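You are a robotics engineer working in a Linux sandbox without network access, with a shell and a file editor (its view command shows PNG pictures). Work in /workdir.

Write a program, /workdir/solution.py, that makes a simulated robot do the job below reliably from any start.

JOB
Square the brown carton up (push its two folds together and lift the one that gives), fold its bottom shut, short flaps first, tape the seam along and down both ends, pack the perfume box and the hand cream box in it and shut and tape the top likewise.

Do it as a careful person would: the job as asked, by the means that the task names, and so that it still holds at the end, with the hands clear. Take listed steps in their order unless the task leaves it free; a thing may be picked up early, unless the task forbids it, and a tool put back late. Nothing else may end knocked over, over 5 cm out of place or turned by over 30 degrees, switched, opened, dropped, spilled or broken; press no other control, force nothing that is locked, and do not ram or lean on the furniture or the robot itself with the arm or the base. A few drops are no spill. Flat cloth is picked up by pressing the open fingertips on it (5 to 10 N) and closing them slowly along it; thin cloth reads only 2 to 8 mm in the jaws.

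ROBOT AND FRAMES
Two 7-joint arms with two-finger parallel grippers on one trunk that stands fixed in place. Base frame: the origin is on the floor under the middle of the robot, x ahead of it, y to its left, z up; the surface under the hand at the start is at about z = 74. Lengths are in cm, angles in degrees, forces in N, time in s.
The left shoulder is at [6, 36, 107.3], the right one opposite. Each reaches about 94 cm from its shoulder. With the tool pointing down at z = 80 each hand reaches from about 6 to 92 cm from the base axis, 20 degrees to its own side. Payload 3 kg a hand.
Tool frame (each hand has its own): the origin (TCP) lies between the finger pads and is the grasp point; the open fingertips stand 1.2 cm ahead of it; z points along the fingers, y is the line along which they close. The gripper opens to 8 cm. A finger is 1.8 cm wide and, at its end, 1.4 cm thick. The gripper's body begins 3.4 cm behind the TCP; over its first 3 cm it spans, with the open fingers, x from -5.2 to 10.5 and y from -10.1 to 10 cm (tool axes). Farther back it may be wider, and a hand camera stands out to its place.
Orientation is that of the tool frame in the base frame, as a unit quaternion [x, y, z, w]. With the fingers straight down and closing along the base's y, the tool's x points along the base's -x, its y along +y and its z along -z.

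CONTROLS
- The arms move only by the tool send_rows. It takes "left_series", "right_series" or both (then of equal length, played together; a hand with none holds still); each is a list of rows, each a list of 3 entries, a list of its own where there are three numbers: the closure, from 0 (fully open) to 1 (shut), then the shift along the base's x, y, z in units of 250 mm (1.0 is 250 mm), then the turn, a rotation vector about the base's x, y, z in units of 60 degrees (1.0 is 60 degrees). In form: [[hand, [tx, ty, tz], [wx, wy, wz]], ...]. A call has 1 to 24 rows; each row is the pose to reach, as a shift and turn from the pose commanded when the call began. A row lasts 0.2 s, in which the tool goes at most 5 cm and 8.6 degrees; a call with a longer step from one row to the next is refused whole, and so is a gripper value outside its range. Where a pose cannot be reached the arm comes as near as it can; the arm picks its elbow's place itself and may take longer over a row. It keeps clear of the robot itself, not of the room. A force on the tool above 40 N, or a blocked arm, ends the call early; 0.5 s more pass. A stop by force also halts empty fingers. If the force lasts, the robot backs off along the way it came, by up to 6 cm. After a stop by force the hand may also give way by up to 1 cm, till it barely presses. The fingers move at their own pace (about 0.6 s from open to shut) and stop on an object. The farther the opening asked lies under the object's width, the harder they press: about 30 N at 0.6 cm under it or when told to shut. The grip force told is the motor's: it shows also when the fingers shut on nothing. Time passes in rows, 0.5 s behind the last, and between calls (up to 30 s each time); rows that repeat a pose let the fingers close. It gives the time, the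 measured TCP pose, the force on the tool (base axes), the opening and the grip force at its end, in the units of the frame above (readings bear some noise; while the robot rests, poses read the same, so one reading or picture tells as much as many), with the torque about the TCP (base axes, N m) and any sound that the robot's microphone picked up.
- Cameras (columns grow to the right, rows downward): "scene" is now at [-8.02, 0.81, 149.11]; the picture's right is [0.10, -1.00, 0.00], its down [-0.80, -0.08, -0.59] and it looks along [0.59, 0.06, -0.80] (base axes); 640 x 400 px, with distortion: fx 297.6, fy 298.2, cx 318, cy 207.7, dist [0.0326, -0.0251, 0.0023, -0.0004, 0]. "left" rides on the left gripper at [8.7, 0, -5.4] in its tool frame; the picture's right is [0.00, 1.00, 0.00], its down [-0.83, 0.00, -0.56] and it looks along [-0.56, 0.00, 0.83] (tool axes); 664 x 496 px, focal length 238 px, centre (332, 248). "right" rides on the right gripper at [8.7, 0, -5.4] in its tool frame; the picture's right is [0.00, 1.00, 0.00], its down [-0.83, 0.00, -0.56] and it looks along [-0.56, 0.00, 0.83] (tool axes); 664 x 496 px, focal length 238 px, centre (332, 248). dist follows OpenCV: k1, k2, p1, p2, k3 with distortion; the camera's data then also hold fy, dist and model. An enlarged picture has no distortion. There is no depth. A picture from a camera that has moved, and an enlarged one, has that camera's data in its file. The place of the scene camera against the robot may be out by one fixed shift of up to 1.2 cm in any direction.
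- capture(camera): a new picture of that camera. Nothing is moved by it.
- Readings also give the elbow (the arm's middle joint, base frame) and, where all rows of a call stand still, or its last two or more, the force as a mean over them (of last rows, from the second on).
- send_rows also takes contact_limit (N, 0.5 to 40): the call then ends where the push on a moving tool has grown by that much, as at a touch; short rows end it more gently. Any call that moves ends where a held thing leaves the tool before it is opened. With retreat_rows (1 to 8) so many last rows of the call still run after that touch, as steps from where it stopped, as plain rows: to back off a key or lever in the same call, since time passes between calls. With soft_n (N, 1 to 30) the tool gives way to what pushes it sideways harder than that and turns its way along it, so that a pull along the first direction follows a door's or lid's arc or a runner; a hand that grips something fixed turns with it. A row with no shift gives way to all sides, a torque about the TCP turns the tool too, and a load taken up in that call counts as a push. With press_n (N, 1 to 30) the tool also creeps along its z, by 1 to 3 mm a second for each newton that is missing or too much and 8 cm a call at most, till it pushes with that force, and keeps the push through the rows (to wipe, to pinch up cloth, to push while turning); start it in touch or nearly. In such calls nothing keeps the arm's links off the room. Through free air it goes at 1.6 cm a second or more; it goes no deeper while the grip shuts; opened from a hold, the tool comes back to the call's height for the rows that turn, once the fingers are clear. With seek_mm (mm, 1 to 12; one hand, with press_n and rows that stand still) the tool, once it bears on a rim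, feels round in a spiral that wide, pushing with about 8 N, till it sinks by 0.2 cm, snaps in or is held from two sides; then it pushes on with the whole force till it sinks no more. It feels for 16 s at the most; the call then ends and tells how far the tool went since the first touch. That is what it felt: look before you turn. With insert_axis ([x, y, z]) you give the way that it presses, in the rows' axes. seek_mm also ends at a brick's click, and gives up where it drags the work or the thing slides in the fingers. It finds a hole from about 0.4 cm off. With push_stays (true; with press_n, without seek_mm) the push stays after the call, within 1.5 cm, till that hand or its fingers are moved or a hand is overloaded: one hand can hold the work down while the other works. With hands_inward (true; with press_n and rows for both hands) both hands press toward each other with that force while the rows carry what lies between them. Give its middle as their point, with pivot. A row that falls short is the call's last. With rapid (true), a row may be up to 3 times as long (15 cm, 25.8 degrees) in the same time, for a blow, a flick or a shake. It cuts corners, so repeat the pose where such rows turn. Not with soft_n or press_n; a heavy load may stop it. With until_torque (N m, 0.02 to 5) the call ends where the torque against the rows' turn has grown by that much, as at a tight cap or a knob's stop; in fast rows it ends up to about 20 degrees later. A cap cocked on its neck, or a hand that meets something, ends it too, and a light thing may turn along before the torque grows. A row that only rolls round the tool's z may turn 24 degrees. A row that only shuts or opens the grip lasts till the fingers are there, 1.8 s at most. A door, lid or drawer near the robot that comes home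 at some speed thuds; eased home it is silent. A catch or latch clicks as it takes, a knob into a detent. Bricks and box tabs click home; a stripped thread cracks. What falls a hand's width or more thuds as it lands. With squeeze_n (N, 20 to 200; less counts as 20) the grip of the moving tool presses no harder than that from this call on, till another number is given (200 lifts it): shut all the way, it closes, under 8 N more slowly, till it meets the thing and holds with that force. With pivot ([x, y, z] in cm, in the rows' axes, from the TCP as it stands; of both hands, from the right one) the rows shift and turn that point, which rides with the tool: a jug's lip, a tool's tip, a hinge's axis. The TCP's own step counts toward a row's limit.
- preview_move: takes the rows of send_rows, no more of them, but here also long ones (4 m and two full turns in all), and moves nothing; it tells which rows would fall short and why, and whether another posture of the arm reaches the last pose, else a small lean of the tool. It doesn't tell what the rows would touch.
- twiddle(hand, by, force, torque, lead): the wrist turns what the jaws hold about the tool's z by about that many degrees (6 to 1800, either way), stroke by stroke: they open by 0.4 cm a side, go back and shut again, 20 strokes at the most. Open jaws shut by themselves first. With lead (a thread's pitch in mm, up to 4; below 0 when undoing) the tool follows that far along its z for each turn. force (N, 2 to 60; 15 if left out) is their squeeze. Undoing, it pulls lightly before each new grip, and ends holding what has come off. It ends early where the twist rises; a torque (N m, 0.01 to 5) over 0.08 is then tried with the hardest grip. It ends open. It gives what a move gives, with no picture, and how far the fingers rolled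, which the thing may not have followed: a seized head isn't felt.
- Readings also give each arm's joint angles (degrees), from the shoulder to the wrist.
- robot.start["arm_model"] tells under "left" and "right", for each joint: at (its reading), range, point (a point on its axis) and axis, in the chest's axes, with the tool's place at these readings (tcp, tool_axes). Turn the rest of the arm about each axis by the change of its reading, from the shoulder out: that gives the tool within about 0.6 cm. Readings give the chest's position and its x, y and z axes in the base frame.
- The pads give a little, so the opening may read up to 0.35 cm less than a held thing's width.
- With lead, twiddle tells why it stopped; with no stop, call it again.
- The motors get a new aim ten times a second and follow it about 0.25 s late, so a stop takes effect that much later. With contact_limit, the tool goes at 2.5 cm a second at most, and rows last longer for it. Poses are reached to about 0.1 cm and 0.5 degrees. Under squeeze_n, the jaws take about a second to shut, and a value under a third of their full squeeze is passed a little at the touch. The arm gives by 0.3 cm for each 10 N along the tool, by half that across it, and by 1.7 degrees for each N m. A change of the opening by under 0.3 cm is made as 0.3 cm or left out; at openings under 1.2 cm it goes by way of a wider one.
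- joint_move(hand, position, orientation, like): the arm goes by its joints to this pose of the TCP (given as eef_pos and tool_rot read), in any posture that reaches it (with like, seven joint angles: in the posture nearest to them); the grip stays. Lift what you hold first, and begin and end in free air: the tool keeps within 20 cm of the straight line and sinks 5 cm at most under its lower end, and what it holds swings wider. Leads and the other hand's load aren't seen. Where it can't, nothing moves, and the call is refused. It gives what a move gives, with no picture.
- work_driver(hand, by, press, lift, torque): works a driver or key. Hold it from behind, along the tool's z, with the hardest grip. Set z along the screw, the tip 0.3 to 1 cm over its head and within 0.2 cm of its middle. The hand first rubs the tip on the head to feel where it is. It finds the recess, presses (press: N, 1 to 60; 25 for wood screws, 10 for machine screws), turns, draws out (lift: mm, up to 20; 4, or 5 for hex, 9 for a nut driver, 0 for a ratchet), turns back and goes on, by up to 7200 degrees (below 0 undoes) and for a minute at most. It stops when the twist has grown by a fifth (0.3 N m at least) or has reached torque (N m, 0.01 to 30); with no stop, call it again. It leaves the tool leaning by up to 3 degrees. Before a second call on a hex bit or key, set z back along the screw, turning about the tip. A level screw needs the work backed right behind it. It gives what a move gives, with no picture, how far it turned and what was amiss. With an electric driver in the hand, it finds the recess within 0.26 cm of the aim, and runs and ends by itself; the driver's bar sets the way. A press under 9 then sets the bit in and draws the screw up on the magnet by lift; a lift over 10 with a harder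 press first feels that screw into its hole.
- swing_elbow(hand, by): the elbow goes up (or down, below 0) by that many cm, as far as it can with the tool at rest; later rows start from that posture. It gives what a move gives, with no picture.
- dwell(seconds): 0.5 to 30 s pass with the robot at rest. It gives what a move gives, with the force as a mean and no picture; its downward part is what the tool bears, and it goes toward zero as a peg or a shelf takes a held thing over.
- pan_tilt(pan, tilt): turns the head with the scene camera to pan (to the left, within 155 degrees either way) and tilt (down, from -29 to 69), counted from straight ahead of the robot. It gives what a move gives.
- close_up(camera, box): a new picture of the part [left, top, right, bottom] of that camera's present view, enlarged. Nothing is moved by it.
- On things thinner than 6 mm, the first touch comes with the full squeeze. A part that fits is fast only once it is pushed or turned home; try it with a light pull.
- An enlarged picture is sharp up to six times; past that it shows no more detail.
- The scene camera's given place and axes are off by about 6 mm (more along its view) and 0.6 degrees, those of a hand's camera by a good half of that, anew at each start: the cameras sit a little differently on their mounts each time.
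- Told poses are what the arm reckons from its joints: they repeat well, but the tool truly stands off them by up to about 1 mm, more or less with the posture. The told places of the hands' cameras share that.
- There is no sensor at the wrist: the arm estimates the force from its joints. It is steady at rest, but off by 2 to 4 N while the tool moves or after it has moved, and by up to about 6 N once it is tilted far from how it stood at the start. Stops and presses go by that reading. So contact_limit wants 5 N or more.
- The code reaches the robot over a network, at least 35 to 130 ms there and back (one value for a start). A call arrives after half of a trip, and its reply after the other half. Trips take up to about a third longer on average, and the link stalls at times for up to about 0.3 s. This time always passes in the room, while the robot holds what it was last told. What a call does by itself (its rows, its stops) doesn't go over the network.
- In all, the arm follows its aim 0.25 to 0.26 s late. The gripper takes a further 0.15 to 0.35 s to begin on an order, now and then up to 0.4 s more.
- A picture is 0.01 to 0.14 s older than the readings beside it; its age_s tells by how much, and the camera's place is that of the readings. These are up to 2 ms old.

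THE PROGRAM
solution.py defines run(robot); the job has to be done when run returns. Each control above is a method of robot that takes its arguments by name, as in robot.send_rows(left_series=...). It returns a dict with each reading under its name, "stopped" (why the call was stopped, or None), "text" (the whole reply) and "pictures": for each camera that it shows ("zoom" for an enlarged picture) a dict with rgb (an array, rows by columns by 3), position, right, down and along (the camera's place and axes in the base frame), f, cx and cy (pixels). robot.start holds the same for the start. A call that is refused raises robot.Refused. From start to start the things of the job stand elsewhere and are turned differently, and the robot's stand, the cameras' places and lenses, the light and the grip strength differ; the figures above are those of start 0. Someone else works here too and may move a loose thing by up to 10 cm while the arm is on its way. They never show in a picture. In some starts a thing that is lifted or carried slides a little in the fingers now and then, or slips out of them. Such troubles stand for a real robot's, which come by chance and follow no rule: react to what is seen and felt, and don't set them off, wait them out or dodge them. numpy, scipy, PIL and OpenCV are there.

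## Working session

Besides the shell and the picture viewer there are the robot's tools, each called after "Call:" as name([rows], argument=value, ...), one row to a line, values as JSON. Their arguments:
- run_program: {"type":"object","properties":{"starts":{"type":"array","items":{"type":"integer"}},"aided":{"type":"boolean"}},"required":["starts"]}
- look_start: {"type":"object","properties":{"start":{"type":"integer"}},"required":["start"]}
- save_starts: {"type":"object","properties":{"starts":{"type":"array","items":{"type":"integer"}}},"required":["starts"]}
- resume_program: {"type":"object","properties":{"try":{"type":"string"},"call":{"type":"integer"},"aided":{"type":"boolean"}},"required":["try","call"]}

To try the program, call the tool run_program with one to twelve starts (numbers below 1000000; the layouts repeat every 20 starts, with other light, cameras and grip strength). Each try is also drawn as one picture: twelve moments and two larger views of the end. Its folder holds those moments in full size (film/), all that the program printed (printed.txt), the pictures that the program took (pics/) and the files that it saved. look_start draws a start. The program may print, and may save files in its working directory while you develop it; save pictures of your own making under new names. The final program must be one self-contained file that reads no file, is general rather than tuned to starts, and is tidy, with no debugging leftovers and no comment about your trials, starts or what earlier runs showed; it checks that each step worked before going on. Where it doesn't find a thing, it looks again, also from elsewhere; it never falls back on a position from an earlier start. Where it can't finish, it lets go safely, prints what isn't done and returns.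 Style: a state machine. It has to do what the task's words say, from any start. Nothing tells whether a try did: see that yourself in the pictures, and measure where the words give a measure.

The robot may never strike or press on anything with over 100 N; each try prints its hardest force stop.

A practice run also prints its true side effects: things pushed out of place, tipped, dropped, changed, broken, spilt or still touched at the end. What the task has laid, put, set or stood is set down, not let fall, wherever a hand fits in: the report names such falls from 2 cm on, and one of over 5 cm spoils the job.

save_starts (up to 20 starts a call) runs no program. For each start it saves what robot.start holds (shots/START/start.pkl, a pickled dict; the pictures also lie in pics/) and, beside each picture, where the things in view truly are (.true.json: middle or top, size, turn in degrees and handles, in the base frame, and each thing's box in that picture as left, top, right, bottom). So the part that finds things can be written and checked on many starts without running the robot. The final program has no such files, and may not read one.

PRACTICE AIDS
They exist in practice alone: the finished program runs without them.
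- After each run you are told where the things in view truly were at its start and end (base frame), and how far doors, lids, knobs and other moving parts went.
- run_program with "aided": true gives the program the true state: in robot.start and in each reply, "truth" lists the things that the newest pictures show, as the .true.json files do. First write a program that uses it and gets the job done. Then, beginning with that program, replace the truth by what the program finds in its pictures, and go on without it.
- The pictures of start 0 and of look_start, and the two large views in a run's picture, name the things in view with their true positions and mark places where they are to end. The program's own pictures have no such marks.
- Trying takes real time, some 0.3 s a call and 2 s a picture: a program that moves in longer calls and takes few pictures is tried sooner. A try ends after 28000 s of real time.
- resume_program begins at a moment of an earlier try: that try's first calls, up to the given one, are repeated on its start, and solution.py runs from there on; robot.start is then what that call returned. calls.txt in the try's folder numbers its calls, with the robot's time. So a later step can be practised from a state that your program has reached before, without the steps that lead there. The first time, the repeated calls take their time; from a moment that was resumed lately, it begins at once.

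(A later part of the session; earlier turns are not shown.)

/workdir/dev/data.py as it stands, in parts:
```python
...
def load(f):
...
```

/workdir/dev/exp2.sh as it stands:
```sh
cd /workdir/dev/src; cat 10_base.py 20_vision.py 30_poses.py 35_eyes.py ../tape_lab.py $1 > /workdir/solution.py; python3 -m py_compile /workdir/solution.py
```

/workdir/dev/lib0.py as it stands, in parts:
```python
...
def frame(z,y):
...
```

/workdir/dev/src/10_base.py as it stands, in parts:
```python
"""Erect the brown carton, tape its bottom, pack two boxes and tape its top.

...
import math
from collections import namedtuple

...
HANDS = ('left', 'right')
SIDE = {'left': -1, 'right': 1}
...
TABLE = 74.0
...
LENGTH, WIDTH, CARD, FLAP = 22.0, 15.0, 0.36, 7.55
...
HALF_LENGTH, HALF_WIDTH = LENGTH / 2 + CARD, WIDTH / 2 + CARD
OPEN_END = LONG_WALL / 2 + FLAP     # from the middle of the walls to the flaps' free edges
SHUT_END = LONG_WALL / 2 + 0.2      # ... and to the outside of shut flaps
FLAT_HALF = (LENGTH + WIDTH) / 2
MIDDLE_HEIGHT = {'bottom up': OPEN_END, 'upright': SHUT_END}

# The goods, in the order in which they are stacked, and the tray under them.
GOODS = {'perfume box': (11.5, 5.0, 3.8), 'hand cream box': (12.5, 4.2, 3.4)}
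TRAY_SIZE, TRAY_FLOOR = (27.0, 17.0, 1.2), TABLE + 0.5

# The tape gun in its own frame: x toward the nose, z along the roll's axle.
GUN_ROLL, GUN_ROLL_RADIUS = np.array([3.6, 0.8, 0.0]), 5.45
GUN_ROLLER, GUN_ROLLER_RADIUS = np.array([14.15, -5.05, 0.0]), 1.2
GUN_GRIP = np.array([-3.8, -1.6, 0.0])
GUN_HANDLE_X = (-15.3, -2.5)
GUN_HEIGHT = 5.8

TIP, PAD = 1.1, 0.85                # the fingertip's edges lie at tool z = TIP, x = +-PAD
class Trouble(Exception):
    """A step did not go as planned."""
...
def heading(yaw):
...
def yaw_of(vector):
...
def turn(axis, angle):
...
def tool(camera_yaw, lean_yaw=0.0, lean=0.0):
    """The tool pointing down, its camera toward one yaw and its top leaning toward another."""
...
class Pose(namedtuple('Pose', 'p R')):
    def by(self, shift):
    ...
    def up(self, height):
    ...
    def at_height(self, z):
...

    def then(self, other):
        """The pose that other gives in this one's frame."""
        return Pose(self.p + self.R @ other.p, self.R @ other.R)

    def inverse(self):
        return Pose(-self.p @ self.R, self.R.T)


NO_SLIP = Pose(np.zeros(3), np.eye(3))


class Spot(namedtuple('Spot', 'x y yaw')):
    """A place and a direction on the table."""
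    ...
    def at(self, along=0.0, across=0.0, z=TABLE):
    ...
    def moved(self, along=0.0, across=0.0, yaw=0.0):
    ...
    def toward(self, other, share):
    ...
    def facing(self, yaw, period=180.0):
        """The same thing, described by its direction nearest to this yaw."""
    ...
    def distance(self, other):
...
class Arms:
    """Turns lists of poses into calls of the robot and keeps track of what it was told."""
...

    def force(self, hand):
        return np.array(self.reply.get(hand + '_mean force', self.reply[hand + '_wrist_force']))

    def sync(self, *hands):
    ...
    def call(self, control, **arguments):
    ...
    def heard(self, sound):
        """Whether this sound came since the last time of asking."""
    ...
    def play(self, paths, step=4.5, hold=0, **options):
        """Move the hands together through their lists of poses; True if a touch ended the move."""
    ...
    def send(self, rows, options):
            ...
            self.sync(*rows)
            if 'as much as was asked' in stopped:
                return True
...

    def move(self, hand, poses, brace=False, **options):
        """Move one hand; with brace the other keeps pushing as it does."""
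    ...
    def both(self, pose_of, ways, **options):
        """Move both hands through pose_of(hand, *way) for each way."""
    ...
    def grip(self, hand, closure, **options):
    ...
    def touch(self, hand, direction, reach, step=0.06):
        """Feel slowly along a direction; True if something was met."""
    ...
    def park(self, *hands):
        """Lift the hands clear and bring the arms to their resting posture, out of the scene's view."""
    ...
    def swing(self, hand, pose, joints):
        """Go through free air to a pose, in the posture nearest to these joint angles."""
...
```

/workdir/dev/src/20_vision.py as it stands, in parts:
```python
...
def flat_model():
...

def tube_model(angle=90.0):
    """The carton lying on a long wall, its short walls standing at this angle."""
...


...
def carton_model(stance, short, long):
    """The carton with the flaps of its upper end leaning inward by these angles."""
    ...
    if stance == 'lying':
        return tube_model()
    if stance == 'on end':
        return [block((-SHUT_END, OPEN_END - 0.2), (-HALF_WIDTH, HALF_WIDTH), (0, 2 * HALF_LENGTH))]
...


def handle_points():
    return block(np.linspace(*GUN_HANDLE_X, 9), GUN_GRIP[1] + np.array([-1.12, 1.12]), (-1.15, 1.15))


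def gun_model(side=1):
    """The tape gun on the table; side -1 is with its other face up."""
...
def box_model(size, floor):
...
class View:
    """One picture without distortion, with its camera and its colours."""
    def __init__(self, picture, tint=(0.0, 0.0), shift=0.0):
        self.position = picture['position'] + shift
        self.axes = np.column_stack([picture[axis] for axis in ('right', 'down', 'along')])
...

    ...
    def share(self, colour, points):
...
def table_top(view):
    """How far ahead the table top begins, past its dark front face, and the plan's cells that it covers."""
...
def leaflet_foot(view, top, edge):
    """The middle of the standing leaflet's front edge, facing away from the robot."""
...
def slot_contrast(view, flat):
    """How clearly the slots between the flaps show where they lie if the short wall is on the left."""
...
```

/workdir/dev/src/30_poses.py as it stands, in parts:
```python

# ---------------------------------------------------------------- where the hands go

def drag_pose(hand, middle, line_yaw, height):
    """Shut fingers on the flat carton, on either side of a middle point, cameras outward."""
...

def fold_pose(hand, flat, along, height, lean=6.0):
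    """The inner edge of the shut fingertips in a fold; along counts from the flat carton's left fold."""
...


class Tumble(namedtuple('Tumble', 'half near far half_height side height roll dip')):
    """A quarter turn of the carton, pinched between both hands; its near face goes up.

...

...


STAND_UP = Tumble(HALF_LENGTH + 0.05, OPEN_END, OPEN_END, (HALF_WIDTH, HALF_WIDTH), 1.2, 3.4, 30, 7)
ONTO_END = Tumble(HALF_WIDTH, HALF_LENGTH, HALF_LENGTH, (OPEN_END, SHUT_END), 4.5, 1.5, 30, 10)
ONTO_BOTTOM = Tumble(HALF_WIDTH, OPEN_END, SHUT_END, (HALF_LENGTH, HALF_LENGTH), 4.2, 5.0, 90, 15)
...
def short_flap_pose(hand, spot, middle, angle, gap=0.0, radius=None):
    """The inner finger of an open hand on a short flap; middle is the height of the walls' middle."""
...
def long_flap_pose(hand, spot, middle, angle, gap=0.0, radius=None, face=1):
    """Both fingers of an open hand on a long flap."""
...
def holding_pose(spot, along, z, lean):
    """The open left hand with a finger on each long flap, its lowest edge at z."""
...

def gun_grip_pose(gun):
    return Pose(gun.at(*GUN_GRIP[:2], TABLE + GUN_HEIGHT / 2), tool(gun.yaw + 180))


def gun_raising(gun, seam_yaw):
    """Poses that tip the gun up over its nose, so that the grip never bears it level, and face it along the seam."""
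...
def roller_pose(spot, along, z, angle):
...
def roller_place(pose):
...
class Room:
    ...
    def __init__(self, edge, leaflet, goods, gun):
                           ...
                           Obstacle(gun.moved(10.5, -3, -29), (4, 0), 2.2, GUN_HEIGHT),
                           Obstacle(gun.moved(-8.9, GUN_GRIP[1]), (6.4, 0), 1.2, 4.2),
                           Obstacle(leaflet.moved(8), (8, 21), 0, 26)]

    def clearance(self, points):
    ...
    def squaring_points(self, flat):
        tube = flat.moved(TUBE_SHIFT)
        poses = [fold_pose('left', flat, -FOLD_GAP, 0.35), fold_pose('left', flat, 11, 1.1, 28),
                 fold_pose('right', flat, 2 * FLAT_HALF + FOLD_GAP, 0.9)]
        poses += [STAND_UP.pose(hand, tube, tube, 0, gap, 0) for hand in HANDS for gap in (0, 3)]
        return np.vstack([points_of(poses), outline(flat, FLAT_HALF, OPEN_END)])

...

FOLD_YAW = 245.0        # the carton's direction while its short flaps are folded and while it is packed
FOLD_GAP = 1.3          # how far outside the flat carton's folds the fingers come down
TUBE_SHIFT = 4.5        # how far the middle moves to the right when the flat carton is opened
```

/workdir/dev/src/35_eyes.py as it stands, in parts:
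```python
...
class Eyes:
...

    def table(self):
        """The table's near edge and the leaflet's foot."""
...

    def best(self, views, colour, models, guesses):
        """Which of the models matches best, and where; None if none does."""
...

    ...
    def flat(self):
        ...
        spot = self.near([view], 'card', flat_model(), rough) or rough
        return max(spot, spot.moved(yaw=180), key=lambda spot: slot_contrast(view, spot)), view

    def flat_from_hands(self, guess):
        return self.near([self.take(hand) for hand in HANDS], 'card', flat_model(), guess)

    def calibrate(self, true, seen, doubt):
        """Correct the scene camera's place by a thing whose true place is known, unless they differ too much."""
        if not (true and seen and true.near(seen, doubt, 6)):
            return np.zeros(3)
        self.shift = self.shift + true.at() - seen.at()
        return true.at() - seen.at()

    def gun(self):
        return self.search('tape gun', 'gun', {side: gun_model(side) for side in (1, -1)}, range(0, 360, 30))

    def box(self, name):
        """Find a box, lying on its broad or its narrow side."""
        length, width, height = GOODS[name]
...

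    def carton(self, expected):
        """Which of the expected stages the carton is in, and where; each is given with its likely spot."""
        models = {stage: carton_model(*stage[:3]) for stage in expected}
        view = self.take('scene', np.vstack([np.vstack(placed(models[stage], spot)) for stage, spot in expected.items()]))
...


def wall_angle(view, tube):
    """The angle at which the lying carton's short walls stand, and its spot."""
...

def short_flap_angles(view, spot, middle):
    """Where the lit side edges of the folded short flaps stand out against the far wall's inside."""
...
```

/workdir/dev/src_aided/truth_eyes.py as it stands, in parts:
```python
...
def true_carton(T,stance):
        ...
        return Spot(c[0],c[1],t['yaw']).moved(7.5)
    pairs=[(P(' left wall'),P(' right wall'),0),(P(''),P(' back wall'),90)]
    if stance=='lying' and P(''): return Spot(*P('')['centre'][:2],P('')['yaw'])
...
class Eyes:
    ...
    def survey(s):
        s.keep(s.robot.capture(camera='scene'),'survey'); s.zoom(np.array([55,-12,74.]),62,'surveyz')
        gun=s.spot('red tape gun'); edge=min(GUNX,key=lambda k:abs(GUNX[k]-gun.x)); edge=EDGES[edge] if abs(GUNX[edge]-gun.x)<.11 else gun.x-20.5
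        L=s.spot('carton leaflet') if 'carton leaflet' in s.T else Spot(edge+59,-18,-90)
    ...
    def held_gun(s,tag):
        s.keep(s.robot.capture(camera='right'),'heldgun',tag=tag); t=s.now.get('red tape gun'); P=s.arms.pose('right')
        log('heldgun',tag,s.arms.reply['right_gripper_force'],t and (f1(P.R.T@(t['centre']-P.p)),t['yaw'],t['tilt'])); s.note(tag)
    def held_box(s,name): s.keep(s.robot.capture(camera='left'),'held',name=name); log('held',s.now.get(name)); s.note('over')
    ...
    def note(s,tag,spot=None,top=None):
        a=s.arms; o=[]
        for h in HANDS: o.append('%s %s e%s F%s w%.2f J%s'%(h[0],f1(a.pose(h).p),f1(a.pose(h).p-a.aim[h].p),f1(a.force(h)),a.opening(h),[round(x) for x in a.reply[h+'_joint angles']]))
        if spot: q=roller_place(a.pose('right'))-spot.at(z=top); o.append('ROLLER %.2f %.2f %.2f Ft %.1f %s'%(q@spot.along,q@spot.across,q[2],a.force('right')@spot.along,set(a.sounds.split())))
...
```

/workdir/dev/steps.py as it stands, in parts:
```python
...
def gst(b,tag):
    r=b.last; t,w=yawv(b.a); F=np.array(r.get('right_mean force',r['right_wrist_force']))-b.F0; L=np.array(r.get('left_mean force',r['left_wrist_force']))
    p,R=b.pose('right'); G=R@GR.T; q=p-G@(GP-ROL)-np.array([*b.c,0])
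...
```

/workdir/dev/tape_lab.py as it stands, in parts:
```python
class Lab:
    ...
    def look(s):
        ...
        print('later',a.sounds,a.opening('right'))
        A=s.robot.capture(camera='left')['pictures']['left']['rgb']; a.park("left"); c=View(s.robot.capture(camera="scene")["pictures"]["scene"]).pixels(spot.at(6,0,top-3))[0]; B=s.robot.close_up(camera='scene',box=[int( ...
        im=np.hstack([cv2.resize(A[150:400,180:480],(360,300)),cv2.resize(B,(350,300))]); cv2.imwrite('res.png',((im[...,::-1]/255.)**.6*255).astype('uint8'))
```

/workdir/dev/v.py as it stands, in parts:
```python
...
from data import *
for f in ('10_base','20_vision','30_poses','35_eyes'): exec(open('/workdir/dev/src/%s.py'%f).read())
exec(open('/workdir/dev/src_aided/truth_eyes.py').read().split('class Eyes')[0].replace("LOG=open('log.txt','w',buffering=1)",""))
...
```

View /workdir/dev/a.png

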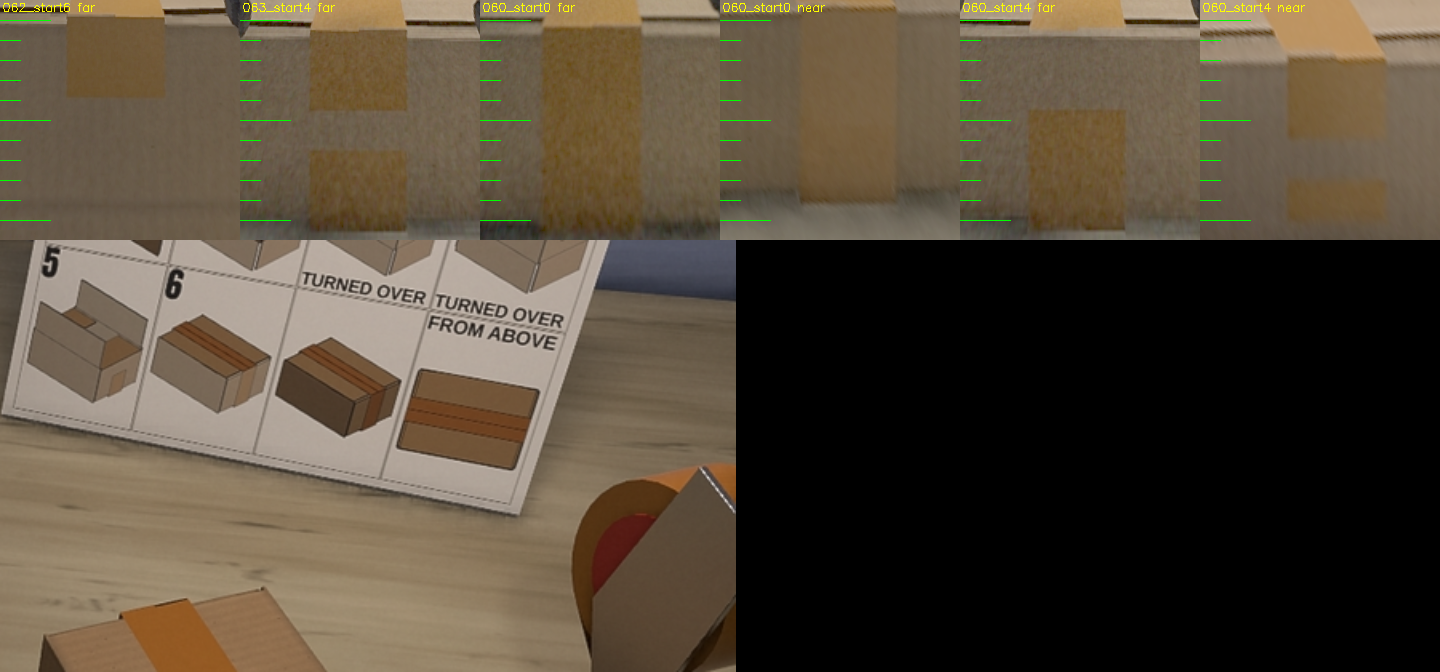

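```bash
cd /workdir
cat > dev/src/40_job.py <<'E'


# ---------------------------------------------------------------- the job

class Job:
    """The state machine. Each state is a method that returns the next state.

    A working state first names the stages in which it may leave the carton. Then inspect
    sees which of them it is in, and picks the state that follows from there.
    """

    VISITS = {'inspect': 99, 'place_flat': 10, 'recover': 8, 'pack': 6}
    PARTS = ['square the carton up', 'shut its bottom', 'tape its bottom', 'pack the perfume box',
             'pack the hand cream box', 'shut its top', 'tape its top']

    def __init__(self, robot):
        self.arms, self.eyes = Arms(robot), Eyes(robot)
        self.room = self.station = self.carton = self.view = None
        self.stage, self.expected = FLAT, {}
        self.gun_home, self.gun_away = None, False
        self.box_home, self.packed = None, {}
        self.done, self.visits = set(), Counter()

    def run(self):
        state = self.survey
        while state:
            state = self.step(state)

    def step(self, state):
        name = state.__name__
        self.visits[name, self.stage.stance] += 1
        if self.visits[name, self.stage.stance] > self.VISITS.get(name, 4):
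            return self.give_up
        try:
            return state()
        except Trouble as trouble:
            print('%s: %s' % (name, trouble))
            return self.recover

    @property
    def middle(self):
        """The height of the middle of the walls."""
        return TABLE + MIDDLE_HEIGHT[self.stage.stance]

    @property
    def top(self):
        return self.middle + SHUT_END

    def expect(self, spot, **change):
        self.expected[self.stage._replace(**change)] = spot

    # ---- looking and deciding

    def survey(self):
        self.arms.park()
        edge, leaflet, goods, self.gun_home, self.carton = self.eyes.survey()
        self.room = Room(edge, leaflet, goods, self.gun_home)
        self.station = self.room.station()
        self.expect(self.carton)
        return self.place_flat

    def inspect(self):
        self.arms.park()
        self.stage, seen, self.view = self.eyes.carton(self.expected)
        planned = self.expected[self.stage]
        seen = seen.facing(planned.yaw)
        self.carton = seen._replace(yaw=planned.yaw) if seen.near(planned, 3, 3.5) else seen
        self.expected = {self.stage: self.carton}
        return self.decide()

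    def decide(self):
        stance, short, long = self.stage
        if stance == 'flat':
            return self.place_flat
        if stance == 'lying':
            return self.check_walls
        if stance == 'on end':
            return self.turn_onto_bottom
        if stance == 'upright' and len(self.packed) < len(GOODS):
            return self.pack if long == SPREAD else self.open_top
        if long in (SPREAD, 0):
            return self.check_short_flaps if short else self.fold_short_flaps
        return self.check_tape if long == 90 else self.take_gun

    def check_walls(self):
        angle, seen = wall_angle(self.view, self.carton)
        self.stage, self.carton = self.stage._replace(short=angle), seen._replace(yaw=self.carton.yaw)
        if angle < 77:
            return self.square
        self.done.add('square the carton up')
        return self.stand_up

    def check_short_flaps(self):
        """The long flaps jam on short flaps that stand up too far."""
        down = min(short_flap_angles(self.view, self.carton, self.middle)) > 78
        return self.fold_long_flaps if down else self.fold_short_flaps

    def check_tape(self):
        """Look at the seam and the near wall from the head, and at the far wall from the right hand."""
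        seam, near, far = tape_points(self.carton, self.top)
        self.arms.closure['right'] = 0.0
        lookout = Pose(self.carton.at(-HALF_LENGTH - 4.5, 0, self.top + 5), tool(self.carton.yaw - 180))
        self.arms.move('right', [lookout.at_height(106), lookout])
        behind = self.eyes.take('right')
        self.arms.park('right')
        end = 'bottom' if self.stage.stance == 'bottom up' else 'top'
        self.done.add('shut its ' + end)
        if min(self.view.share('tape', seam) - 0.1, self.view.share('tape', near), behind.share('tape', far)) < 0.7:
            print('the tape on the %s has gaps' % end)
            return self.take_gun
        self.done.add('tape its ' + end)
        return self.turn_onto_end if end == 'bottom' else self.report

    # ---- opening the flat carton

    def place_flat(self):
        """Press on the flat carton with both hands and slide it toward where it can be opened."""
        arms, room = self.arms, self.room
        goal = room.squaring_spot(self.station)
        flat = self.carton = self.carton.facing(goal.yaw, 360)
        if flat.near(goal, 2.5, 5) and room.clearance(room.squaring_points(flat)) > min(
                1.0, room.clearance(room.squaring_points(goal)) - 0.7):
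            return self.square
        path = [spot for spot in room.drag_path(flat, goal) if abs(spot.yaw - flat.yaw) < 72]
        line = 270 - (path[-1].yaw - flat.yaw) / 2
        offset = turn(Z, -flat.yaw) @ heading(line - 90) * 4

        def pose(hand, spot, height):
            return drag_pose(hand, spot.at(*offset[:2]), line + spot.yaw - flat.yaw, height)
        arms.closure = dict.fromkeys(HANDS, 1.0)
        arms.both(pose, [(flat, 22), (flat, 9)])
        if not self.look_at_flat(flat).near(flat, 2, 5):
            return self.place_flat
        arms.both(pose, [(flat, 1.9)])
        arms.both(pose, [(flat, 1.3)], step=0.3, hold=6, press_n=7)
        sunk = {hand: pose(hand, flat, 0).p[2] - arms.aim[hand].p[2] for hand in HANDS}
        arms.both(lambda hand, spot: pose(hand, spot, -sunk[hand]), [(spot,) for spot in path],
                  step=1.2, hold=1, press_n=7)
        self.expect(path[-1])
        arms.both(pose, [(path[-1], 9)])
        self.look_at_flat(path[-1])
        return self.place_flat

    def look_at_flat(self, guess):
        self.carton = self.eyes.from_hands(HANDS, 'carton', flat_model(), guess)
        self.expect(self.carton)
        return self.carton

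    def square(self):
        """Push the folds together, lift the right one, and bend the walls past square so that they stay."""
        arms, first = self.arms, self.stage.short
        flat = self.carton if self.stage == FLAT else self.carton.moved(WIDTH / 2 - fold_slide(first))

        def apart(hand, lift):
            return opening_pose(hand, flat, first, -FOLD_GAP).up(lift)
        arms.closure = dict.fromkeys(HANDS, 1.0)
        arms.both(apart, [(20 - first / 7,), (8,)])
        if self.stage == FLAT:
            if not self.look_at_flat(flat).near(flat, 1, 2):
                return self.place_flat
            flat = self.carton
        for angle in (30, 60, 90):
            self.expect(flat.moved(fold_slide(angle) - WIDTH / 2), stance='lying', short=angle)
        arms.both(apart, [(8,), (1.5,)])
        arms.both(apart, [(0,)], step=0.4, hold=2)

        def pose(hand, angle):
            return opening_pose(hand, flat, angle, np.interp(angle, [2, 8, 20, 35], [0.7, 0.6, 0.15, 0.0]))
        arms.both(pose, [(first,)], step=0.3, hold=3)
        for angles in ([3, 4, 6, 8, 10, 13, 16, 20, 25, 30, 35, 40], range(42, 85, 2)):
            arms.both(pose, [(angle,) for angle in angles if angle > first], hold=2)

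        def swing_walls(start, end, count, rise, **options):
            arms.sync('right')
            arms.move('right', [arms.aim['right'].by(fold_place(flat, angle) - fold_place(flat, start))
                                .up((start - angle) * rise) for angle in np.linspace(start, end, count)], **options)
        arms.move('right', [arms.aim['right'].up(-0.35)], hold=2, brace=True)
        arms.move('left', [arms.aim['left'].by(3 * Z - 2 * flat.along)], step=1, brace=True)
        arms.move('left', [fold_pose('left', flat, flat.at(-FLAT_HALF - 3, 0, TABLE + 18), 0)], hold=2, brace=True)
        swing_walls(86, 130, 22, 0, hold=2, press_n=14)
        arms.call('dwell', seconds=14)
        swing_walls(132, 90, 16, 0.04, hold=1)
        return self.inspect

    # ---- turning the carton

    def tumble(self, tumble, goal, stance, pinch_yaw):
        arms, start, end = self.arms, self.carton.moved(yaw=pinch_yaw), goal.moved(yaw=pinch_yaw)
        self.expect(goal, stance=stance, short=0, long=0)

        def pose(hand, share, gap, lift):
            return tumble.pose(hand, start, end, share, gap, lift)
        arms.closure = dict.fromkeys(HANDS, Tumble.CLOSURE)
        arms.both(pose, [(0, 6, 12), (0, 2.5, 0)])
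        arms.both(pose, [(0, -0.3, 0)], step=0.5, hold=3)
        arms.both(pose, [(share, -0.3, 1.2) for share in np.linspace(0, 1, 19)], step=1.5, hold=2)
        arms.both(pose, [(1, -0.3, 0.1)], step=0.4, hold=2)
        arms.both(pose, [(1, 2, 0.1)], step=0.5)
        arms.both(pose, [(1, 5, 12)])

    def stand_up(self):
        """Stand the open tube on its top flaps. The hands centre it, which tells the head's error."""
        goal = self.station._replace(yaw=np.interp(self.station.x, [53, 62], [FOLD_YAW, 262]))
        self.tumble(STAND_UP, goal, 'bottom up', 0)
        state = self.inspect()
        if self.stage.stance == 'bottom up' and self.eyes.calibrate(goal, self.carton, 1.5):
            self.carton = goal
        return state

    def turn_onto_end(self):
        self.tumble(ONTO_END, self.station._replace(yaw=183.0), 'on end', 90)
        return self.inspect

    def turn_onto_bottom(self):
        self.tumble(ONTO_BOTTOM, self.station._replace(yaw=195.0), 'upright', 90)
        return self.inspect

    def swivel(self, goal):
        """Take the carton between the hands by its long flaps and turn it on the table."""
        arms, start, first = self.arms, self.carton, self.stage.long

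        def pose(hand, spot, *way):
            return long_flap_pose(hand, spot, self.middle, *way)
        arms.closure = dict.fromkeys(HANDS, 0.0)
        arms.both(lambda hand: Pose(start.at(0, 17 * SIDE[hand], 107), tool(180 if hand == 'left' else 260)), [()])
        arms.both(pose, [(start, first, 3, 12), (start, first, 2.5)])
        self.expect(goal, long=0)
        arms.both(pose, [(start, angle) for angle in np.linspace(first, 12, 6)], step=1.5)
        arms.both(pose, [(start.toward(goal, share), 12) for share in np.linspace(0, 1, 13)], step=1.5, hold=1)
        self.carton = goal

    def on_long_flaps(self, ways, face=1, **options):
        self.arms.both(lambda hand, *way: long_flap_pose(hand, self.carton, self.middle, *way, face=face),
                       ways, **options)

    # ---- shutting an end

    def fold_short_flaps(self):
        """Fold both short flaps far past level and hold them there, so that they stay down."""
        def pose(hand, *way):
            return short_flap_pose(hand, self.carton, self.middle, *way)
        self.expect(self.carton, short=FOLDED)
        self.arms.closure = dict.fromkeys(HANDS, 0.0)
        self.arms.both(pose, [(0, 2.5, 13), (0, 2.5)])
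        self.arms.both(pose, [(angle,) for angle in range(0, 161, 5)], hold=2)
        self.arms.call('dwell', seconds=6)
        self.arms.both(pose, [(angle,) for angle in range(160, 55, -10)] + [(60, 1, 4.5)])
        return self.inspect

    def fold_long_flaps(self):
        """Turn the seam to where the gun can follow it, and crease the long flaps shut."""
        self.swivel(self.station._replace(yaw=np.interp(self.station.x, [53, 65], [205, 192])))
        self.expect(self.carton, long=CREASED)
        self.on_long_flaps([(angle, -0.5 * angle / 90) for angle in range(18, 91, 6)], hold=12)
        self.on_long_flaps([(angle, 0.2) for angle in (80, 65, 50, 35)] + [(30, 3, 7)])
        return self.inspect

    def press_flaps(self, along, lean, approach):
        """The left hand comes down on both long flaps and keeps pressing."""
        pose = holding_pose(self.carton, along, self.top, lean)
        self.arms.closure['left'] = 0.0
        self.arms.move('left', [pose.up(approach + 4).by(-16 * self.carton.across), pose.up(approach)])
        self.arms.move('left', [pose.up(-0.1)], step=0.8)
        self.arms.move('left', [self.arms.aim['left']], hold=8, press_n=18, push_stays=True)

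    def release_flaps(self):
        lifted = self.arms.aim['left'].up(5)
        self.arms.move('left', [lifted, lifted.up(3).by(-22 * self.carton.across)], brace=True)

    # ---- the tape gun

    def grip_gun(self, side, gun):
        arms = self.arms
        arms.closure['right'] = 0.2
        arms.move('right', [gun_grip_pose(gun, side).up(height) for height in (28, 9)])
        gun = self.eyes.from_hands(['right'], 'gun', gun_model(side), gun)
        arms.move('right', [gun_grip_pose(gun, side).up(height) for height in (9, 4, 0)], hold=1)
        arms.grip('right', 1.0, squeeze_n=200)
        if abs(arms.opening('right') - GUN_HANDLE) > 0.4:
            arms.grip('right', 0.2)
            raise Trouble('the fingers missed the handle of the tape gun')
        return gun

    def release_gun(self):
        self.arms.touch('right', -Z, 0.8, step=0.1)
        self.arms.grip('right', 0.2)
        self.arms.move('right', [self.arms.aim['right'].up(9)])

    def take_gun(self):
        side, gun, _ = self.eyes.gun()
        if side < 0:
            print('the tape gun lies on its other side')
            return self.give_up
        self.gun_home, self.gun_away = self.grip_gun(side, gun.facing(0, 360)), True
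        self.arms.move('right', gun_raising(self.gun_home, self.carton.yaw), step=2)
        return self.tape

    def tape(self):
        """Roll the tape up the far wall, along the seam and down the near wall, and cut it."""
        arms, roller = self.arms, Roller(self.arms, self.carton, self.top)
        self.expect(self.carton, long=90)
        roller.go_behind()
        self.press_flaps(7.5, 12, 7)
        roller.climb_far_wall()
        roller.start_seam()
        self.release_flaps()
        roller.finish_seam()
        self.press_flaps(-6, 0, 5)
        roller.descend_near_wall()
        roller.cut()
        self.release_flaps()
        arms.move('right', [roller.pose(16, 2, 100)])
        return self.return_gun

    def return_gun(self):
        """Lift the gun over the flaps, take it aside and lay it down where it was."""
        arms, lowering = self.arms, gun_raising(self.gun_home, self.carton.yaw)[::-1]
        nose = roller_place(arms.aim['right']) - self.carton.at(z=self.top)
        lifted = arms.aim['right'].up(max(0, 6.5 - nose[2]))
        aside = lifted.by(max(0, 14 - nose @ self.carton.across) * self.carton.across - 0.4 * nose * [1, 1, 0])
        arms.move('right', [lifted, aside, lowering[0].up(6), lowering[0]])
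        arms.move('right', lowering, step=2)
        self.release_gun()
        if not self.eyes.from_hands(['right'], 'gun', gun_model(), self.gun_home).near(self.gun_home, 3.5, 20):
            raise Trouble('the tape gun is not back in its place')
        self.gun_away = False
        return self.inspect

    def fetch_gun(self):
        """Carry a gun that has come to lie elsewhere back to its place."""
        side, gun, _ = self.eyes.gun()
        if gun.near(self.gun_home, 3.5, 20):
            self.gun_away = False
            return self.inspect
        start = gun_grip_pose(self.grip_gun(side, gun), side)
        end = gun_grip_pose(self.gun_home, side)
        self.arms.move('right', [start.up(5)], step=0.5)
        self.arms.move('right', [start.at_height(106), end.at_height(106), end.up(12)], step=2)
        self.arms.move('right', [end.up(0.3)], step=0.8)
        self.release_gun()
        self.arms.park('right')
        return self.fetch_gun

    # ---- packing

    def open_top(self):
        """Turn the carton to the left arm and bend its long flaps outward to make room for the hand."""
        self.swivel(self.station)
        self.expect(self.carton, long=SPREAD)
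        self.on_long_flaps([(0, 2), (0, 2, 11)])
        self.on_long_flaps([(0, 1.2, 11), (0, 1.2, 5.5)], face=-1)
        self.on_long_flaps([(angle, 0, 5.5) for angle in np.linspace(0, -95, 17)], face=-1, hold=5)
        self.on_long_flaps([(angle, 0.2, 5.5) for angle in np.linspace(-95, -35, 5)] + [(-20, 0, 12)], face=-1)
        return self.inspect

    def pack(self):
        """Lay the next box across the middle of the carton, where the short flaps sweep past it."""
        arms, name = self.arms, next(name for name in GOODS if name not in self.packed)
        size, box, _ = self.eyes.box(name)
        if box.distance(self.carton) > HALF_WIDTH:
            self.grip_box(name, size, box.facing(75))
            floor = CARD + sum(self.packed.values())
            place = self.carton.moved(yaw=-270)
            self.set_box_down(box_pose(place, TABLE + floor + size[2]))
            if not self.eyes.from_hands(['left'], name, box_model(size, floor), place).near(place, 2, 15):
                raise Trouble('the %s does not lie in the middle of the carton' % name)
        self.packed[name] = size[2]
        self.done.add('pack the ' + name)
        return self.inspect

    def grip_box(self, name, size, box):
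        arms, top, opened = self.arms, TRAY_FLOOR + size[2], 1 - (size[1] + 2.4) / 8
        arms.swing('left', box_pose(box, top).at_height(101), [8.0, 12.0, 8.0, 115.0, -5.0, 55.0, box.yaw - 165])
        arms.closure['left'] = opened
        arms.move('left', [box_pose(box, top).up(9)])
        self.box_home = box_pose(self.eyes.from_hands(['left'], name, box_model(size, TRAY_FLOOR - TABLE), box), top)
        arms.move('left', [self.box_home.up(height) for height in (9, 3, 0)], hold=1)
        arms.grip('left', 1.0, squeeze_n=20)
        if abs(arms.opening('left') - size[1]) > 0.7:
            arms.grip('left', opened)
            raise Trouble('the fingers missed the ' + name)
        arms.move('left', [self.box_home.up(3)], step=1)

    def set_box_down(self, goal):
        arms = self.arms
        arms.move('left', [arms.aim['left'].at_height(99), goal.at_height(99)])
        arms.move('left', [goal.at_height(96), goal.up(1.2)], step=1.5)
        arms.touch('left', -Z, 2, step=0.12)
        arms.grip('left', 1 - (arms.opening('left') + 2.4) / 8)
        arms.move('left', [goal.at_height(97)], step=2)

    # ---- when a step fails

    def let_go(self):
        """Draw the empty hands back, and put whatever is held where it came from."""
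        arms = self.arms
        arms.sync()
        empty = [hand for hand in HANDS if not arms.holds(hand)]
        arms.play({hand: [arms.aim[hand].by(-4 * arms.aim[hand].R[:, 2])] for hand in empty}, step=1)
        if arms.holds('right'):
            if arms.aim['left'].p[1] < 15:
                self.release_flaps()
            self.return_gun()
        if arms.holds('left'):
            self.set_box_down(self.box_home)
        arms.park()

    def recover(self):
        self.let_go()
        if not self.room:
            return self.survey
        return self.fetch_gun if self.gun_away else self.inspect

    def give_up(self):
        try:
            self.let_go()
        except Trouble as trouble:
            print('could not draw back: %s' % trouble)
        return self.report

    def report(self):
        missing = [part for part in self.PARTS if part not in self.done] + ['put the tape gun back'] * self.gun_away
        print('Not done: ' + ', '.join(missing) if missing else 'The carton is packed and taped.')


def run(robot):
    Job(robot).run()
E
cat > dev/src/38_roller.py <<'E'


# ---------------------------------------------------------------- taping

class Roller:
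    """Leads the gun's roller round the carton.

    A way is (along the seam from its middle, height over the top, angle of the gun's nose).
    On the walls a hard push levers the jaws apart, so they act as a spring: there the roller
    is sent ever deeper into the wall to keep its push up.
    """

    NEAR = HALF_LENGTH + GUN_ROLLER_RADIUS
    FAR = -NEAR
    TOP = GUN_ROLLER_RADIUS

    def __init__(self, arms, carton, top):
        self.arms, self.carton, self.top = arms, carton, top
        self.slide = 0.0        # how much farther the gun stands out of the hand than planned
        self.wall = self.NEAR   # where the near wall is felt

    def pose(self, along, height, angle):
        pose = roller_pose(self.carton, along, self.top + height, angle)
        return pose.by(self.slide * pose.R[:, 0])

    def roll(self, *ways, step=0.5):
        self.arms.move('right', [self.pose(*way) for way in ways], step=step, hold=2)

    def lag(self):
        """How far the roller is held back from its aim, along the seam."""
        return (roller_place(self.arms.pose('right')) - roller_place(self.arms.aim['right'])) @ self.carton.along

    def go_behind(self):
        ready = self.pose(self.FAR - 2.5, 2, 100)
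        beside = ready.by(11.5 * self.carton.across + 2.5 * self.carton.along)
        self.arms.move('right', [self.arms.aim['right'].at_height(ready.p[2]), beside, ready,
                                 self.pose(self.FAR - 2.5, -6.5, 100)])

    def climb_far_wall(self):
        far = self.FAR
        self.roll((far - 1.5, -6.5, 108))
        free = self.lag()
        self.roll((far + 2.3, -6.5, 108))
        if free - self.lag() < 0.2:
            raise Trouble('the roller did not meet the far wall')
        self.roll((far + 3.6, -1.8, 108), step=0.4)
        self.roll((far + 2.2, -0.5, 104), (far + 1.3, 1.0, 100), (far + 1.0, 2.8, 98), (far + 2.5, 2.8, 98))

    def start_seam(self):
        if not self.arms.touch('right', -Z, 2.8, step=0.08):
            raise Trouble('the roller did not meet the top')
        self.slide = roller_place(self.arms.pose('right'))[2] - self.top - self.TOP
        self.roll((self.FAR + 2.5, self.TOP - 0.12, 98), (-5, self.TOP - 0.12, 98))

    def finish_seam(self):
        self.roll((0, self.TOP - 0.17, 108), (5, self.TOP - 0.25, 120), (9, self.TOP - 0.3, 130), step=1)

    def descend_near_wall(self):
        near, top = self.NEAR, self.TOP
        self.roll((near - 1.6, top - 0.3, 140), (near - 0.8, top - 0.25, 145), (near + 0.6, top - 0.5, 150),
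                  (near + 1.5, -0.5, 155), (near + 1.5, -1.7, 158))
        free, opening = self.lag(), self.arms.opening('right')
        for self.wall in np.arange(near + 0.5, near - 2, -0.25):
            self.roll((self.wall, -1.7, 158), step=0.25)
            if self.lag() - free > 0.24 or self.arms.opening('right') - opening > 0.06:
                return self.roll((self.wall - 0.35, -5.5, 158), step=0.4)
        raise Trouble('the roller did not meet the near wall')

    def cut(self):
        """Tilt the gun until its blade meets the wall and the tape snaps."""
        self.arms.heard('snap')
        tilts = ((146, 0.7), (139, 0.85), (134, 0.9), (130, 0.9), (126, 0.9), (122, 0.8), (135, 1.7), (128, 1.8))
        for angle, deeper in tilts:
            self.roll((self.wall - deeper, -5.5, angle))
            if self.arms.heard('snap'):
                break
        else:
            print('the cut was not heard')
        self.roll((self.NEAR + 4, -5.5, 125), step=1)
E
python3 - <<'E'
import re
def sub(f,a,b,n=1):
    s=open(f).read(); assert a in s,(f,a); open(f,'w').write(s.replace(a,b,n))
B,V,P,E=['/workdir/dev/src/%s.py'%n for n in ('10_base','20_vision','30_poses','35_eyes')]
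sub(B,'from collections import namedtuple','from collections import Counter, namedtuple')
sub(B,"""GUN_HANDLE_X = (-15.3, -2.5)
""","""GUN_HANDLE, GUN_HANDLE_X = 2.25, (-15.3, -2.5)
""")
sub(B,"""MIDDLE_HEIGHT = {'bottom up': OPEN_END, 'upright': SHUT_END}
""","""MIDDLE_HEIGHT = {'bottom up': OPEN_END, 'upright': SHUT_END}

# How the carton stands, and how far the short and the long flaps of its upper end lean inward.
# While it is flat or lying, short is the angle of its short walls.
Stage = namedtuple('Stage', 'stance short long')
FLAT = Stage('flat', 2, 0)
FOLDED, CREASED, SPREAD = 92, 50, -50
""")
sub(B,'''
    def then(self, other):
        """The pose that other gives in this one's frame."""
        return Pose(self.p + self.R @ other.p, self.R @ other.R)

    def inverse(self):
        return Pose(-self.p @ self.R, self.R.T)


NO_SLIP = Pose(np.zeros(3), np.eye(3))
''','')
sub(B,'''    def force(self, hand):
        return np.array(self.reply.get(hand + '_mean force', self.reply[hand + '_wrist_force']))
''','''    def holds(self, hand):
        return self.closure[hand] == 1 and 1.5 < self.opening(hand) < 6
''')
sub(V,"        return tube_model()\n","        return tube_model(short)\n")
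sub(V,"def tube_model(angle=90.0):","def tube_model(angle):")
sub(V,"GUN_GRIP[1] + np.array([-1.12, 1.12])","GUN_GRIP[1] + np.array([-0.5, 0.5]) * GUN_HANDLE")
s=open(P).read(); a=s.index('def fold_pose'); b=s.index('class Tumble')
s=s[:a]+'''def fold_pose(hand, flat, place, lean):
    """The inner edge of the shut fingertips at a place in one of the flat carton's folds."""
    R = tool(flat.yaw - 180, flat.yaw + (180 if hand == 'left' else 0), lean)
    return Pose(place - R @ [PAD * SIDE[hand], 0, TIP], R)


def fold_slide(angle):
    """How far the carton is slid to the right as it opens, so that the hands stay apart."""
    return np.interp(angle, [40, 42, 46, 72], [0, 0.3, 1, 11])


def fold_place(flat, angle):
    """Where the right fold is when the short walls stand at this angle."""
    arc = heading(angle) * WIDTH
    return flat.at(LENGTH - FLAT_HALF + arc[0] + fold_slide(angle), 0, TABLE + CARD + arc[1])


def opening_pose(hand, flat, angle, bite):
    """A hand on its fold of the opening carton, pushed in by bite."""
    if hand == 'right':
        return fold_pose(hand, flat, fold_place(flat, angle) - bite * flat.along, 6)
    place = flat.at(fold_slide(angle) + bite - FLAT_HALF, 0, TABLE + np.interp(angle, [40, 44], [0.35, 1.1]))
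    return fold_pose(hand, flat, place, np.interp(angle, [50, 62, 84], [6, 12, 28]))


'''+s[b:]
open(P,'w').write(s)
sub(P,'''        tube = flat.moved(TUBE_SHIFT)
        poses = [fold_pose('left', flat, -FOLD_GAP, 0.35), fold_pose('left', flat, 11, 1.1, 28),
                 fold_pose('right', flat, 2 * FLAT_HALF + FOLD_GAP, 0.9)]
''','''        tube = flat.moved(fold_slide(90) + 1 - WIDTH / 2)
        poses = [opening_pose(hand, flat, *way) for hand in HANDS for way in ((2, -FOLD_GAP), (84, 0))]
''')
sub(P,"TUBE_SHIFT = 4.5        # how far the middle moves to the right when the flat carton is opened\n","")
s=open(P).read(); tail=s[s.index("\n\nFOLD_YAW = 245.0"):]; s=s.replace(tail,"")
s=s.replace("# ---------------------------------------------------------------- where the hands go\n\n","# ---------------------------------------------------------------- where the hands go\n\n"+tail.strip()+"\n\n\n"); open(P,'w').write(s)
sub(P,'''def gun_grip_pose(gun):
    return Pose(gun.at(*GUN_GRIP[:2], TABLE + GUN_HEIGHT / 2), tool(gun.yaw + 180))''','''def gun_grip_pose(gun, side=1):
    return Pose(gun.at(GUN_GRIP[0], side * GUN_GRIP[1], TABLE + GUN_HEIGHT / 2), tool(gun.yaw + 180))''')
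sub(P,'''                           Obstacle(gun.moved(-8.9, GUN_GRIP[1]), (6.4, 0), 1.2, 4.2),
                           Obstacle(leaflet.moved(8), (8, 21), 0, 26)]
''','''                           Obstacle(gun.moved(-8.9, GUN_GRIP[1]), (6.4, 0), 1.2, 4.2)]
        if leaflet:
            self.obstacles.append(Obstacle(leaflet.moved(8), (8, 21), 0, 26))
''')
s=open(E).read()
a=s.index('    def table(self):'); b=s.index('    def best(')
s=s[:a]+'''    def survey(self):
        """The table's near edge and the spots of the leaflet, the goods, the gun and the flat carton."""
        self.tints, self.shift = {}, np.zeros(3)
        self.overview, views = self.take('scene'), [self.take(hand) for hand in HANDS]
        edge, self.top = table_top(self.overview)
        leaflet = leaflet_foot(self.overview, self.top, edge)
        things = {name: (self.box(name).spot, box_model(size, TRAY_FLOOR - TABLE)) for name, size in GOODS.items()}
        things.update(gun=(self.gun().spot, gun_model()), carton=(self.flat(), flat_model()))
        closer = {name: self.near(views, name, model, spot) for name, (spot, model) in things.items()}
        self.calibrate(closer['carton'], things['carton'][0], 3.5)
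        spots = {name: closer[name] or Spot(*(spot.at() + self.shift)[:2], spot.yaw) for name, (spot, _) in things.items()}
        gun, flat = spots.pop('gun'), spots.pop('carton')
        return edge + self.shift[0], leaflet, spots, gun, flat

'''+s[b:]
a=s.index('        return max(spot, spot.moved(yaw=180)'); b=s.index('    def gun(self)')
s=s[:a]+'''        return max(spot, spot.moved(yaw=180), key=lambda spot: slot_contrast(view, spot))

    def from_hands(self, hands, name, model, guess):
        """Where the hands' cameras see a thing that should be at the guess."""
        spot = self.near([self.take(hand) for hand in hands], name, model, guess)
        if not (spot and spot.near(guess, 6, 25)):
            raise Trouble('the %s is not where it should be' % name)
        return spot

    def calibrate(self, true, seen, doubt):
        """Correct the scene camera's place by a thing whose true place is known, unless they differ too much."""
        agree = bool(true) and true.near(seen, doubt, 6)
        if agree:
            self.shift = self.shift + true.at() - seen.at()
        return agree

'''+s[b:]
s=s.replace("carton_model(*stage[:3])","carton_model(*stage)")
open(E,'w').write(s)
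E
cat > dev/src/dev_tail.py <<'E'


import pickle, traceback, time, os
LOG=open('log.txt','w',buffering=1)
def log(*a): print(*a,file=LOG)
def f1(v): return '['+' '.join('%.1f'%x for x in v)+']' if v is not None else 'None'
def true_carton(T,stance):
    P=lambda n:T.get('brown carton'+n)
    if stance=='flat':
        t=P('') or P(' inside')
        if t is None: return None
        c=np.array(t['centre']) if 'centre' in t else np.array(t['top'])+4.3*heading(t['yaw']+90)
        return Spot(c[0],c[1],t['yaw']).moved(7.5)
    pairs=[(P(' left wall'),P(' right wall'),0),(P(''),P(' back wall'),90)]
    if stance=='lying' and P(''): return Spot(*P('')['centre'][:2],P('')['yaw'])
    if stance=='on end': pairs=pairs[1:]
    for a,b,o in pairs:
        if a and b:
            a,b=np.array(a['centre']),np.array(b['centre']); return Spot(*((a+b)/2)[:2],yaw_of(b-a)+o)
class Proxy:
    def __init__(s,robot): s.r=robot; s.n=0; s.start=robot.start; s.Refused=robot.Refused; s.T={}; s.last=robot.start; s.ext=[0,0]; s.npic=0; s.state=''
    def __getattr__(s,k):
        def f(**a):
            s.n+=1; r=getattr(s.r,k)(**a)
            if 'left_elbow' in r: s.last=r; s.ext=[max(s.ext[0],r['left_elbow'][1]),min(s.ext[1],r['right_elbow'][1])]
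            if k in('capture','close_up'):
                s.T={t['name']:t for t in r.get('truth',[])}
                for c,p in r['pictures'].items():
                    s.npic+=1; p=dict(p); p['png']=cv2.imencode('.png',p.pop('rgb'))[1]; pickle.dump(dict(pic=p,truth=s.T,call=s.n),open('%03d_%s_%s.pkl'%(s.n,s.state,c),'wb'))
            h=[l for l in r['text'].split('\n') if 'heard' in l and ('thud' in l or 'snap' in l or 'rip' not in l)]
            if h or (r.get('stopped') and 'as much as' not in r['stopped']): log('   #%d'%s.n,k,h,r.get('stopped'))
            return r
        return f
def note(a,tag):
    log('   %s'%tag,' | '.join('%s %s e%s F%s w%.2f g%.0f J%s'%(h[0],f1(a.pose(h).p),f1(a.pose(h).p-a.aim[h].p),f1(a.reply[h+'_wrist_force']),a.opening(h),a.reply[h+'_gripper_force'],[round(x) for x in a.reply[h+'_joint angles']]) for h in HANDS).replace(', ',','))
def spy(owner,name,show):
    old=getattr(owner,name) if not isinstance(owner,dict) else owner[name]
    def new(*a,**k):
        t=time.process_time(); r=old(*a,**k); log('   ',name,show(r,*a,**k),'(%.1fs)'%(time.process_time()-t)); return r
    owner.__setitem__(name,new) if isinstance(owner,dict) else setattr(owner,name,new)
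NAMES={'gun':'red tape gun'}
def truth_of(px,name,stance='flat',like=None):
    if name=='carton': t=true_carton(px.T,stance)
    else: t=px.T.get(NAMES.get(name,name)); t=t and Spot(*t['centre'][:2],t['yaw'])
    if not t or like is None: return ''
    t=t.facing(like.yaw); d=like.at()-t.at(); return 'err(al %.2f ac %.2f yaw %.1f)'%(d@like.along,d@like.across,like.yaw-t.yaw)
def angles(px): return ' '.join(sorted(''.join(w[0] if w!='back' else 'K' for w in n.split()[2:])+'=%.0f'%t['now'] for n,t in px.T.items() if 'now' in t and abs(t['now'])>1.5))
RESUME=None
def run(robot):
    px=Proxy(robot); job=Job(px); state=job.survey; G=globals()
    spy(Eyes,'from_hands',lambda r,s,h,n,m,g:'%s %s guess %s %s'%(n,f1(r),f1(g),truth_of(px,n,like=r)))
    spy(Eyes,'survey',lambda r,s:'edge %.1f leaflet %s goods %s gun %s flat %s shift %s %s'%(r[0],f1(r[1]),[f1(v) for v in r[2].values()],f1(r[3]),f1(r[4]),f1(s.shift),truth_of(px,'carton',like=r[4])))
    spy(Eyes,'carton',lambda r,s,e:'%s %s planned %s %s %s'%(tuple(r.kind),f1(r.spot),f1(e[r.kind]),truth_of(px,'carton',r.kind.stance,r.spot),angles(px)))
    spy(Eyes,'gun',lambda r,s:'%s %s %s'%(r.kind,f1(r.spot),truth_of(px,'gun',like=r.spot)))
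    spy(Eyes,'box',lambda r,s,n:'%s %s %s'%(r.kind,f1(r.spot),truth_of(px,n,like=r.spot)))
    spy(Eyes,'calibrate',lambda r,s,*a:'%s %s'%(r,f1(s.shift)))
    spy(G,'wall_angle',lambda r,*a:'%.0f %s'%(r[0],f1(r[1]))); spy(G,'short_flap_angles',lambda r,*a:f1(r)); spy(View,'share',lambda r,*a:'%.2f'%r)
    spy(Roller,'roll',lambda r,s,*w,**k:'%s lag %.2f dz %.2f F%s w%.2f g%.0f slide %.2f %s'%(f1(w[-1]),s.lag(),(s.arms.pose('right').p-s.arms.aim['right'].p)[2],f1(s.arms.reply['right_wrist_force']),s.arms.opening('right'),s.arms.reply['right_gripper_force'],s.slide,s.arms.reply['text'].count('rip,')+s.arms.reply['text'].count(': rip')))
    spy(Arms,'touch',lambda r,s,h,*a,**k:'%s %s z %.2f w%.2f'%(r,h,s.pose(h).p[2],s.opening(h)))
    if RESUME:
        d=pickle.load(open(RESUME,'rb')); px.n=d.pop('n'); state=getattr(job,d.pop('state')); job.arms.closure=d.pop('closure'); e=d.pop('eyes')
        job.eyes.tints,job.eyes.shift,job.eyes.top=e[:3]; job.eyes.overview=View.__new__(View); job.eyes.overview.__dict__.update(e[3])
        job.room=Room.__new__(Room); job.room.edge,ob=d.pop('room'); job.room.obstacles=[Obstacle(Spot(*o[0]),*o[1:]) for o in ob]
        job.station,job.carton,job.gun_home=(Spot(*d[k]) for k in('station','carton','gun_home')); job.stage=Stage(*d['stage']); job.expected={Stage(*k):Spot(*v) for k,v in d['expected'].items()}
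        job.gun_away,job.packed,job.done=d['gun_away'],d['packed'],d['done']
        if 'prepare' in G: state=prepare(job,state) or state
    try:
        while state:
            px.state=state.__name__; log('STATE #%d t=%.0f'%(px.n,px.last['time']),px.state,'elbows %.0f %.0f'%tuple(px.ext)); px.ext=[0,0]
            if job.room and px.state!='check_tape':
                o=job.eyes.overview.__dict__
                pickle.dump(dict(n=px.n,state=px.state,closure=job.arms.closure,eyes=(job.eyes.tints,job.eyes.shift,job.eyes.top,{k:o[k] for k in('position','axes','focal','centre')}),room=(job.room.edge,[(tuple(o[0]),)+tuple(o[1:]) for o in job.room.obstacles]),station=tuple(job.station),carton=tuple(job.carton),gun_home=tuple(job.gun_home),stage=tuple(job.stage),expected={tuple(k):tuple(v) for k,v in job.expected.items()},gun_away=job.gun_away,packed=job.packed,done=job.done),open('S%d_%s.st'%(px.n,px.state),'wb'))
            state=job.step(state)
            if state==job.recover:
                note(job.arms,'TROUBLE'); log(job.arms.reply['text'][:400])
                if G.get('STOP'): break
    except Exception as e:
        log(traceback.format_exc()); print('CRASH in',px.state,repr(e)[:300])
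E
cat > dev/build.sh <<'E'
# build.sh [final | EXTRA_FILE]
cd /workdir/dev/src; F="10_base.py 20_vision.py 30_poses.py 35_eyes.py 38_roller.py 40_job.py"
if [ "$1" = final ]; then cat $F > /workdir/solution.py; else cat $F dev_tail.py $1 > /workdir/solution.py; fi; python3 -m py_compile /workdir/solution.py
E
bash dev/build.sh; python3 -m pyflakes solution.py 2>&1 | head
```

```text
python3.13: No module named pyflakes
```

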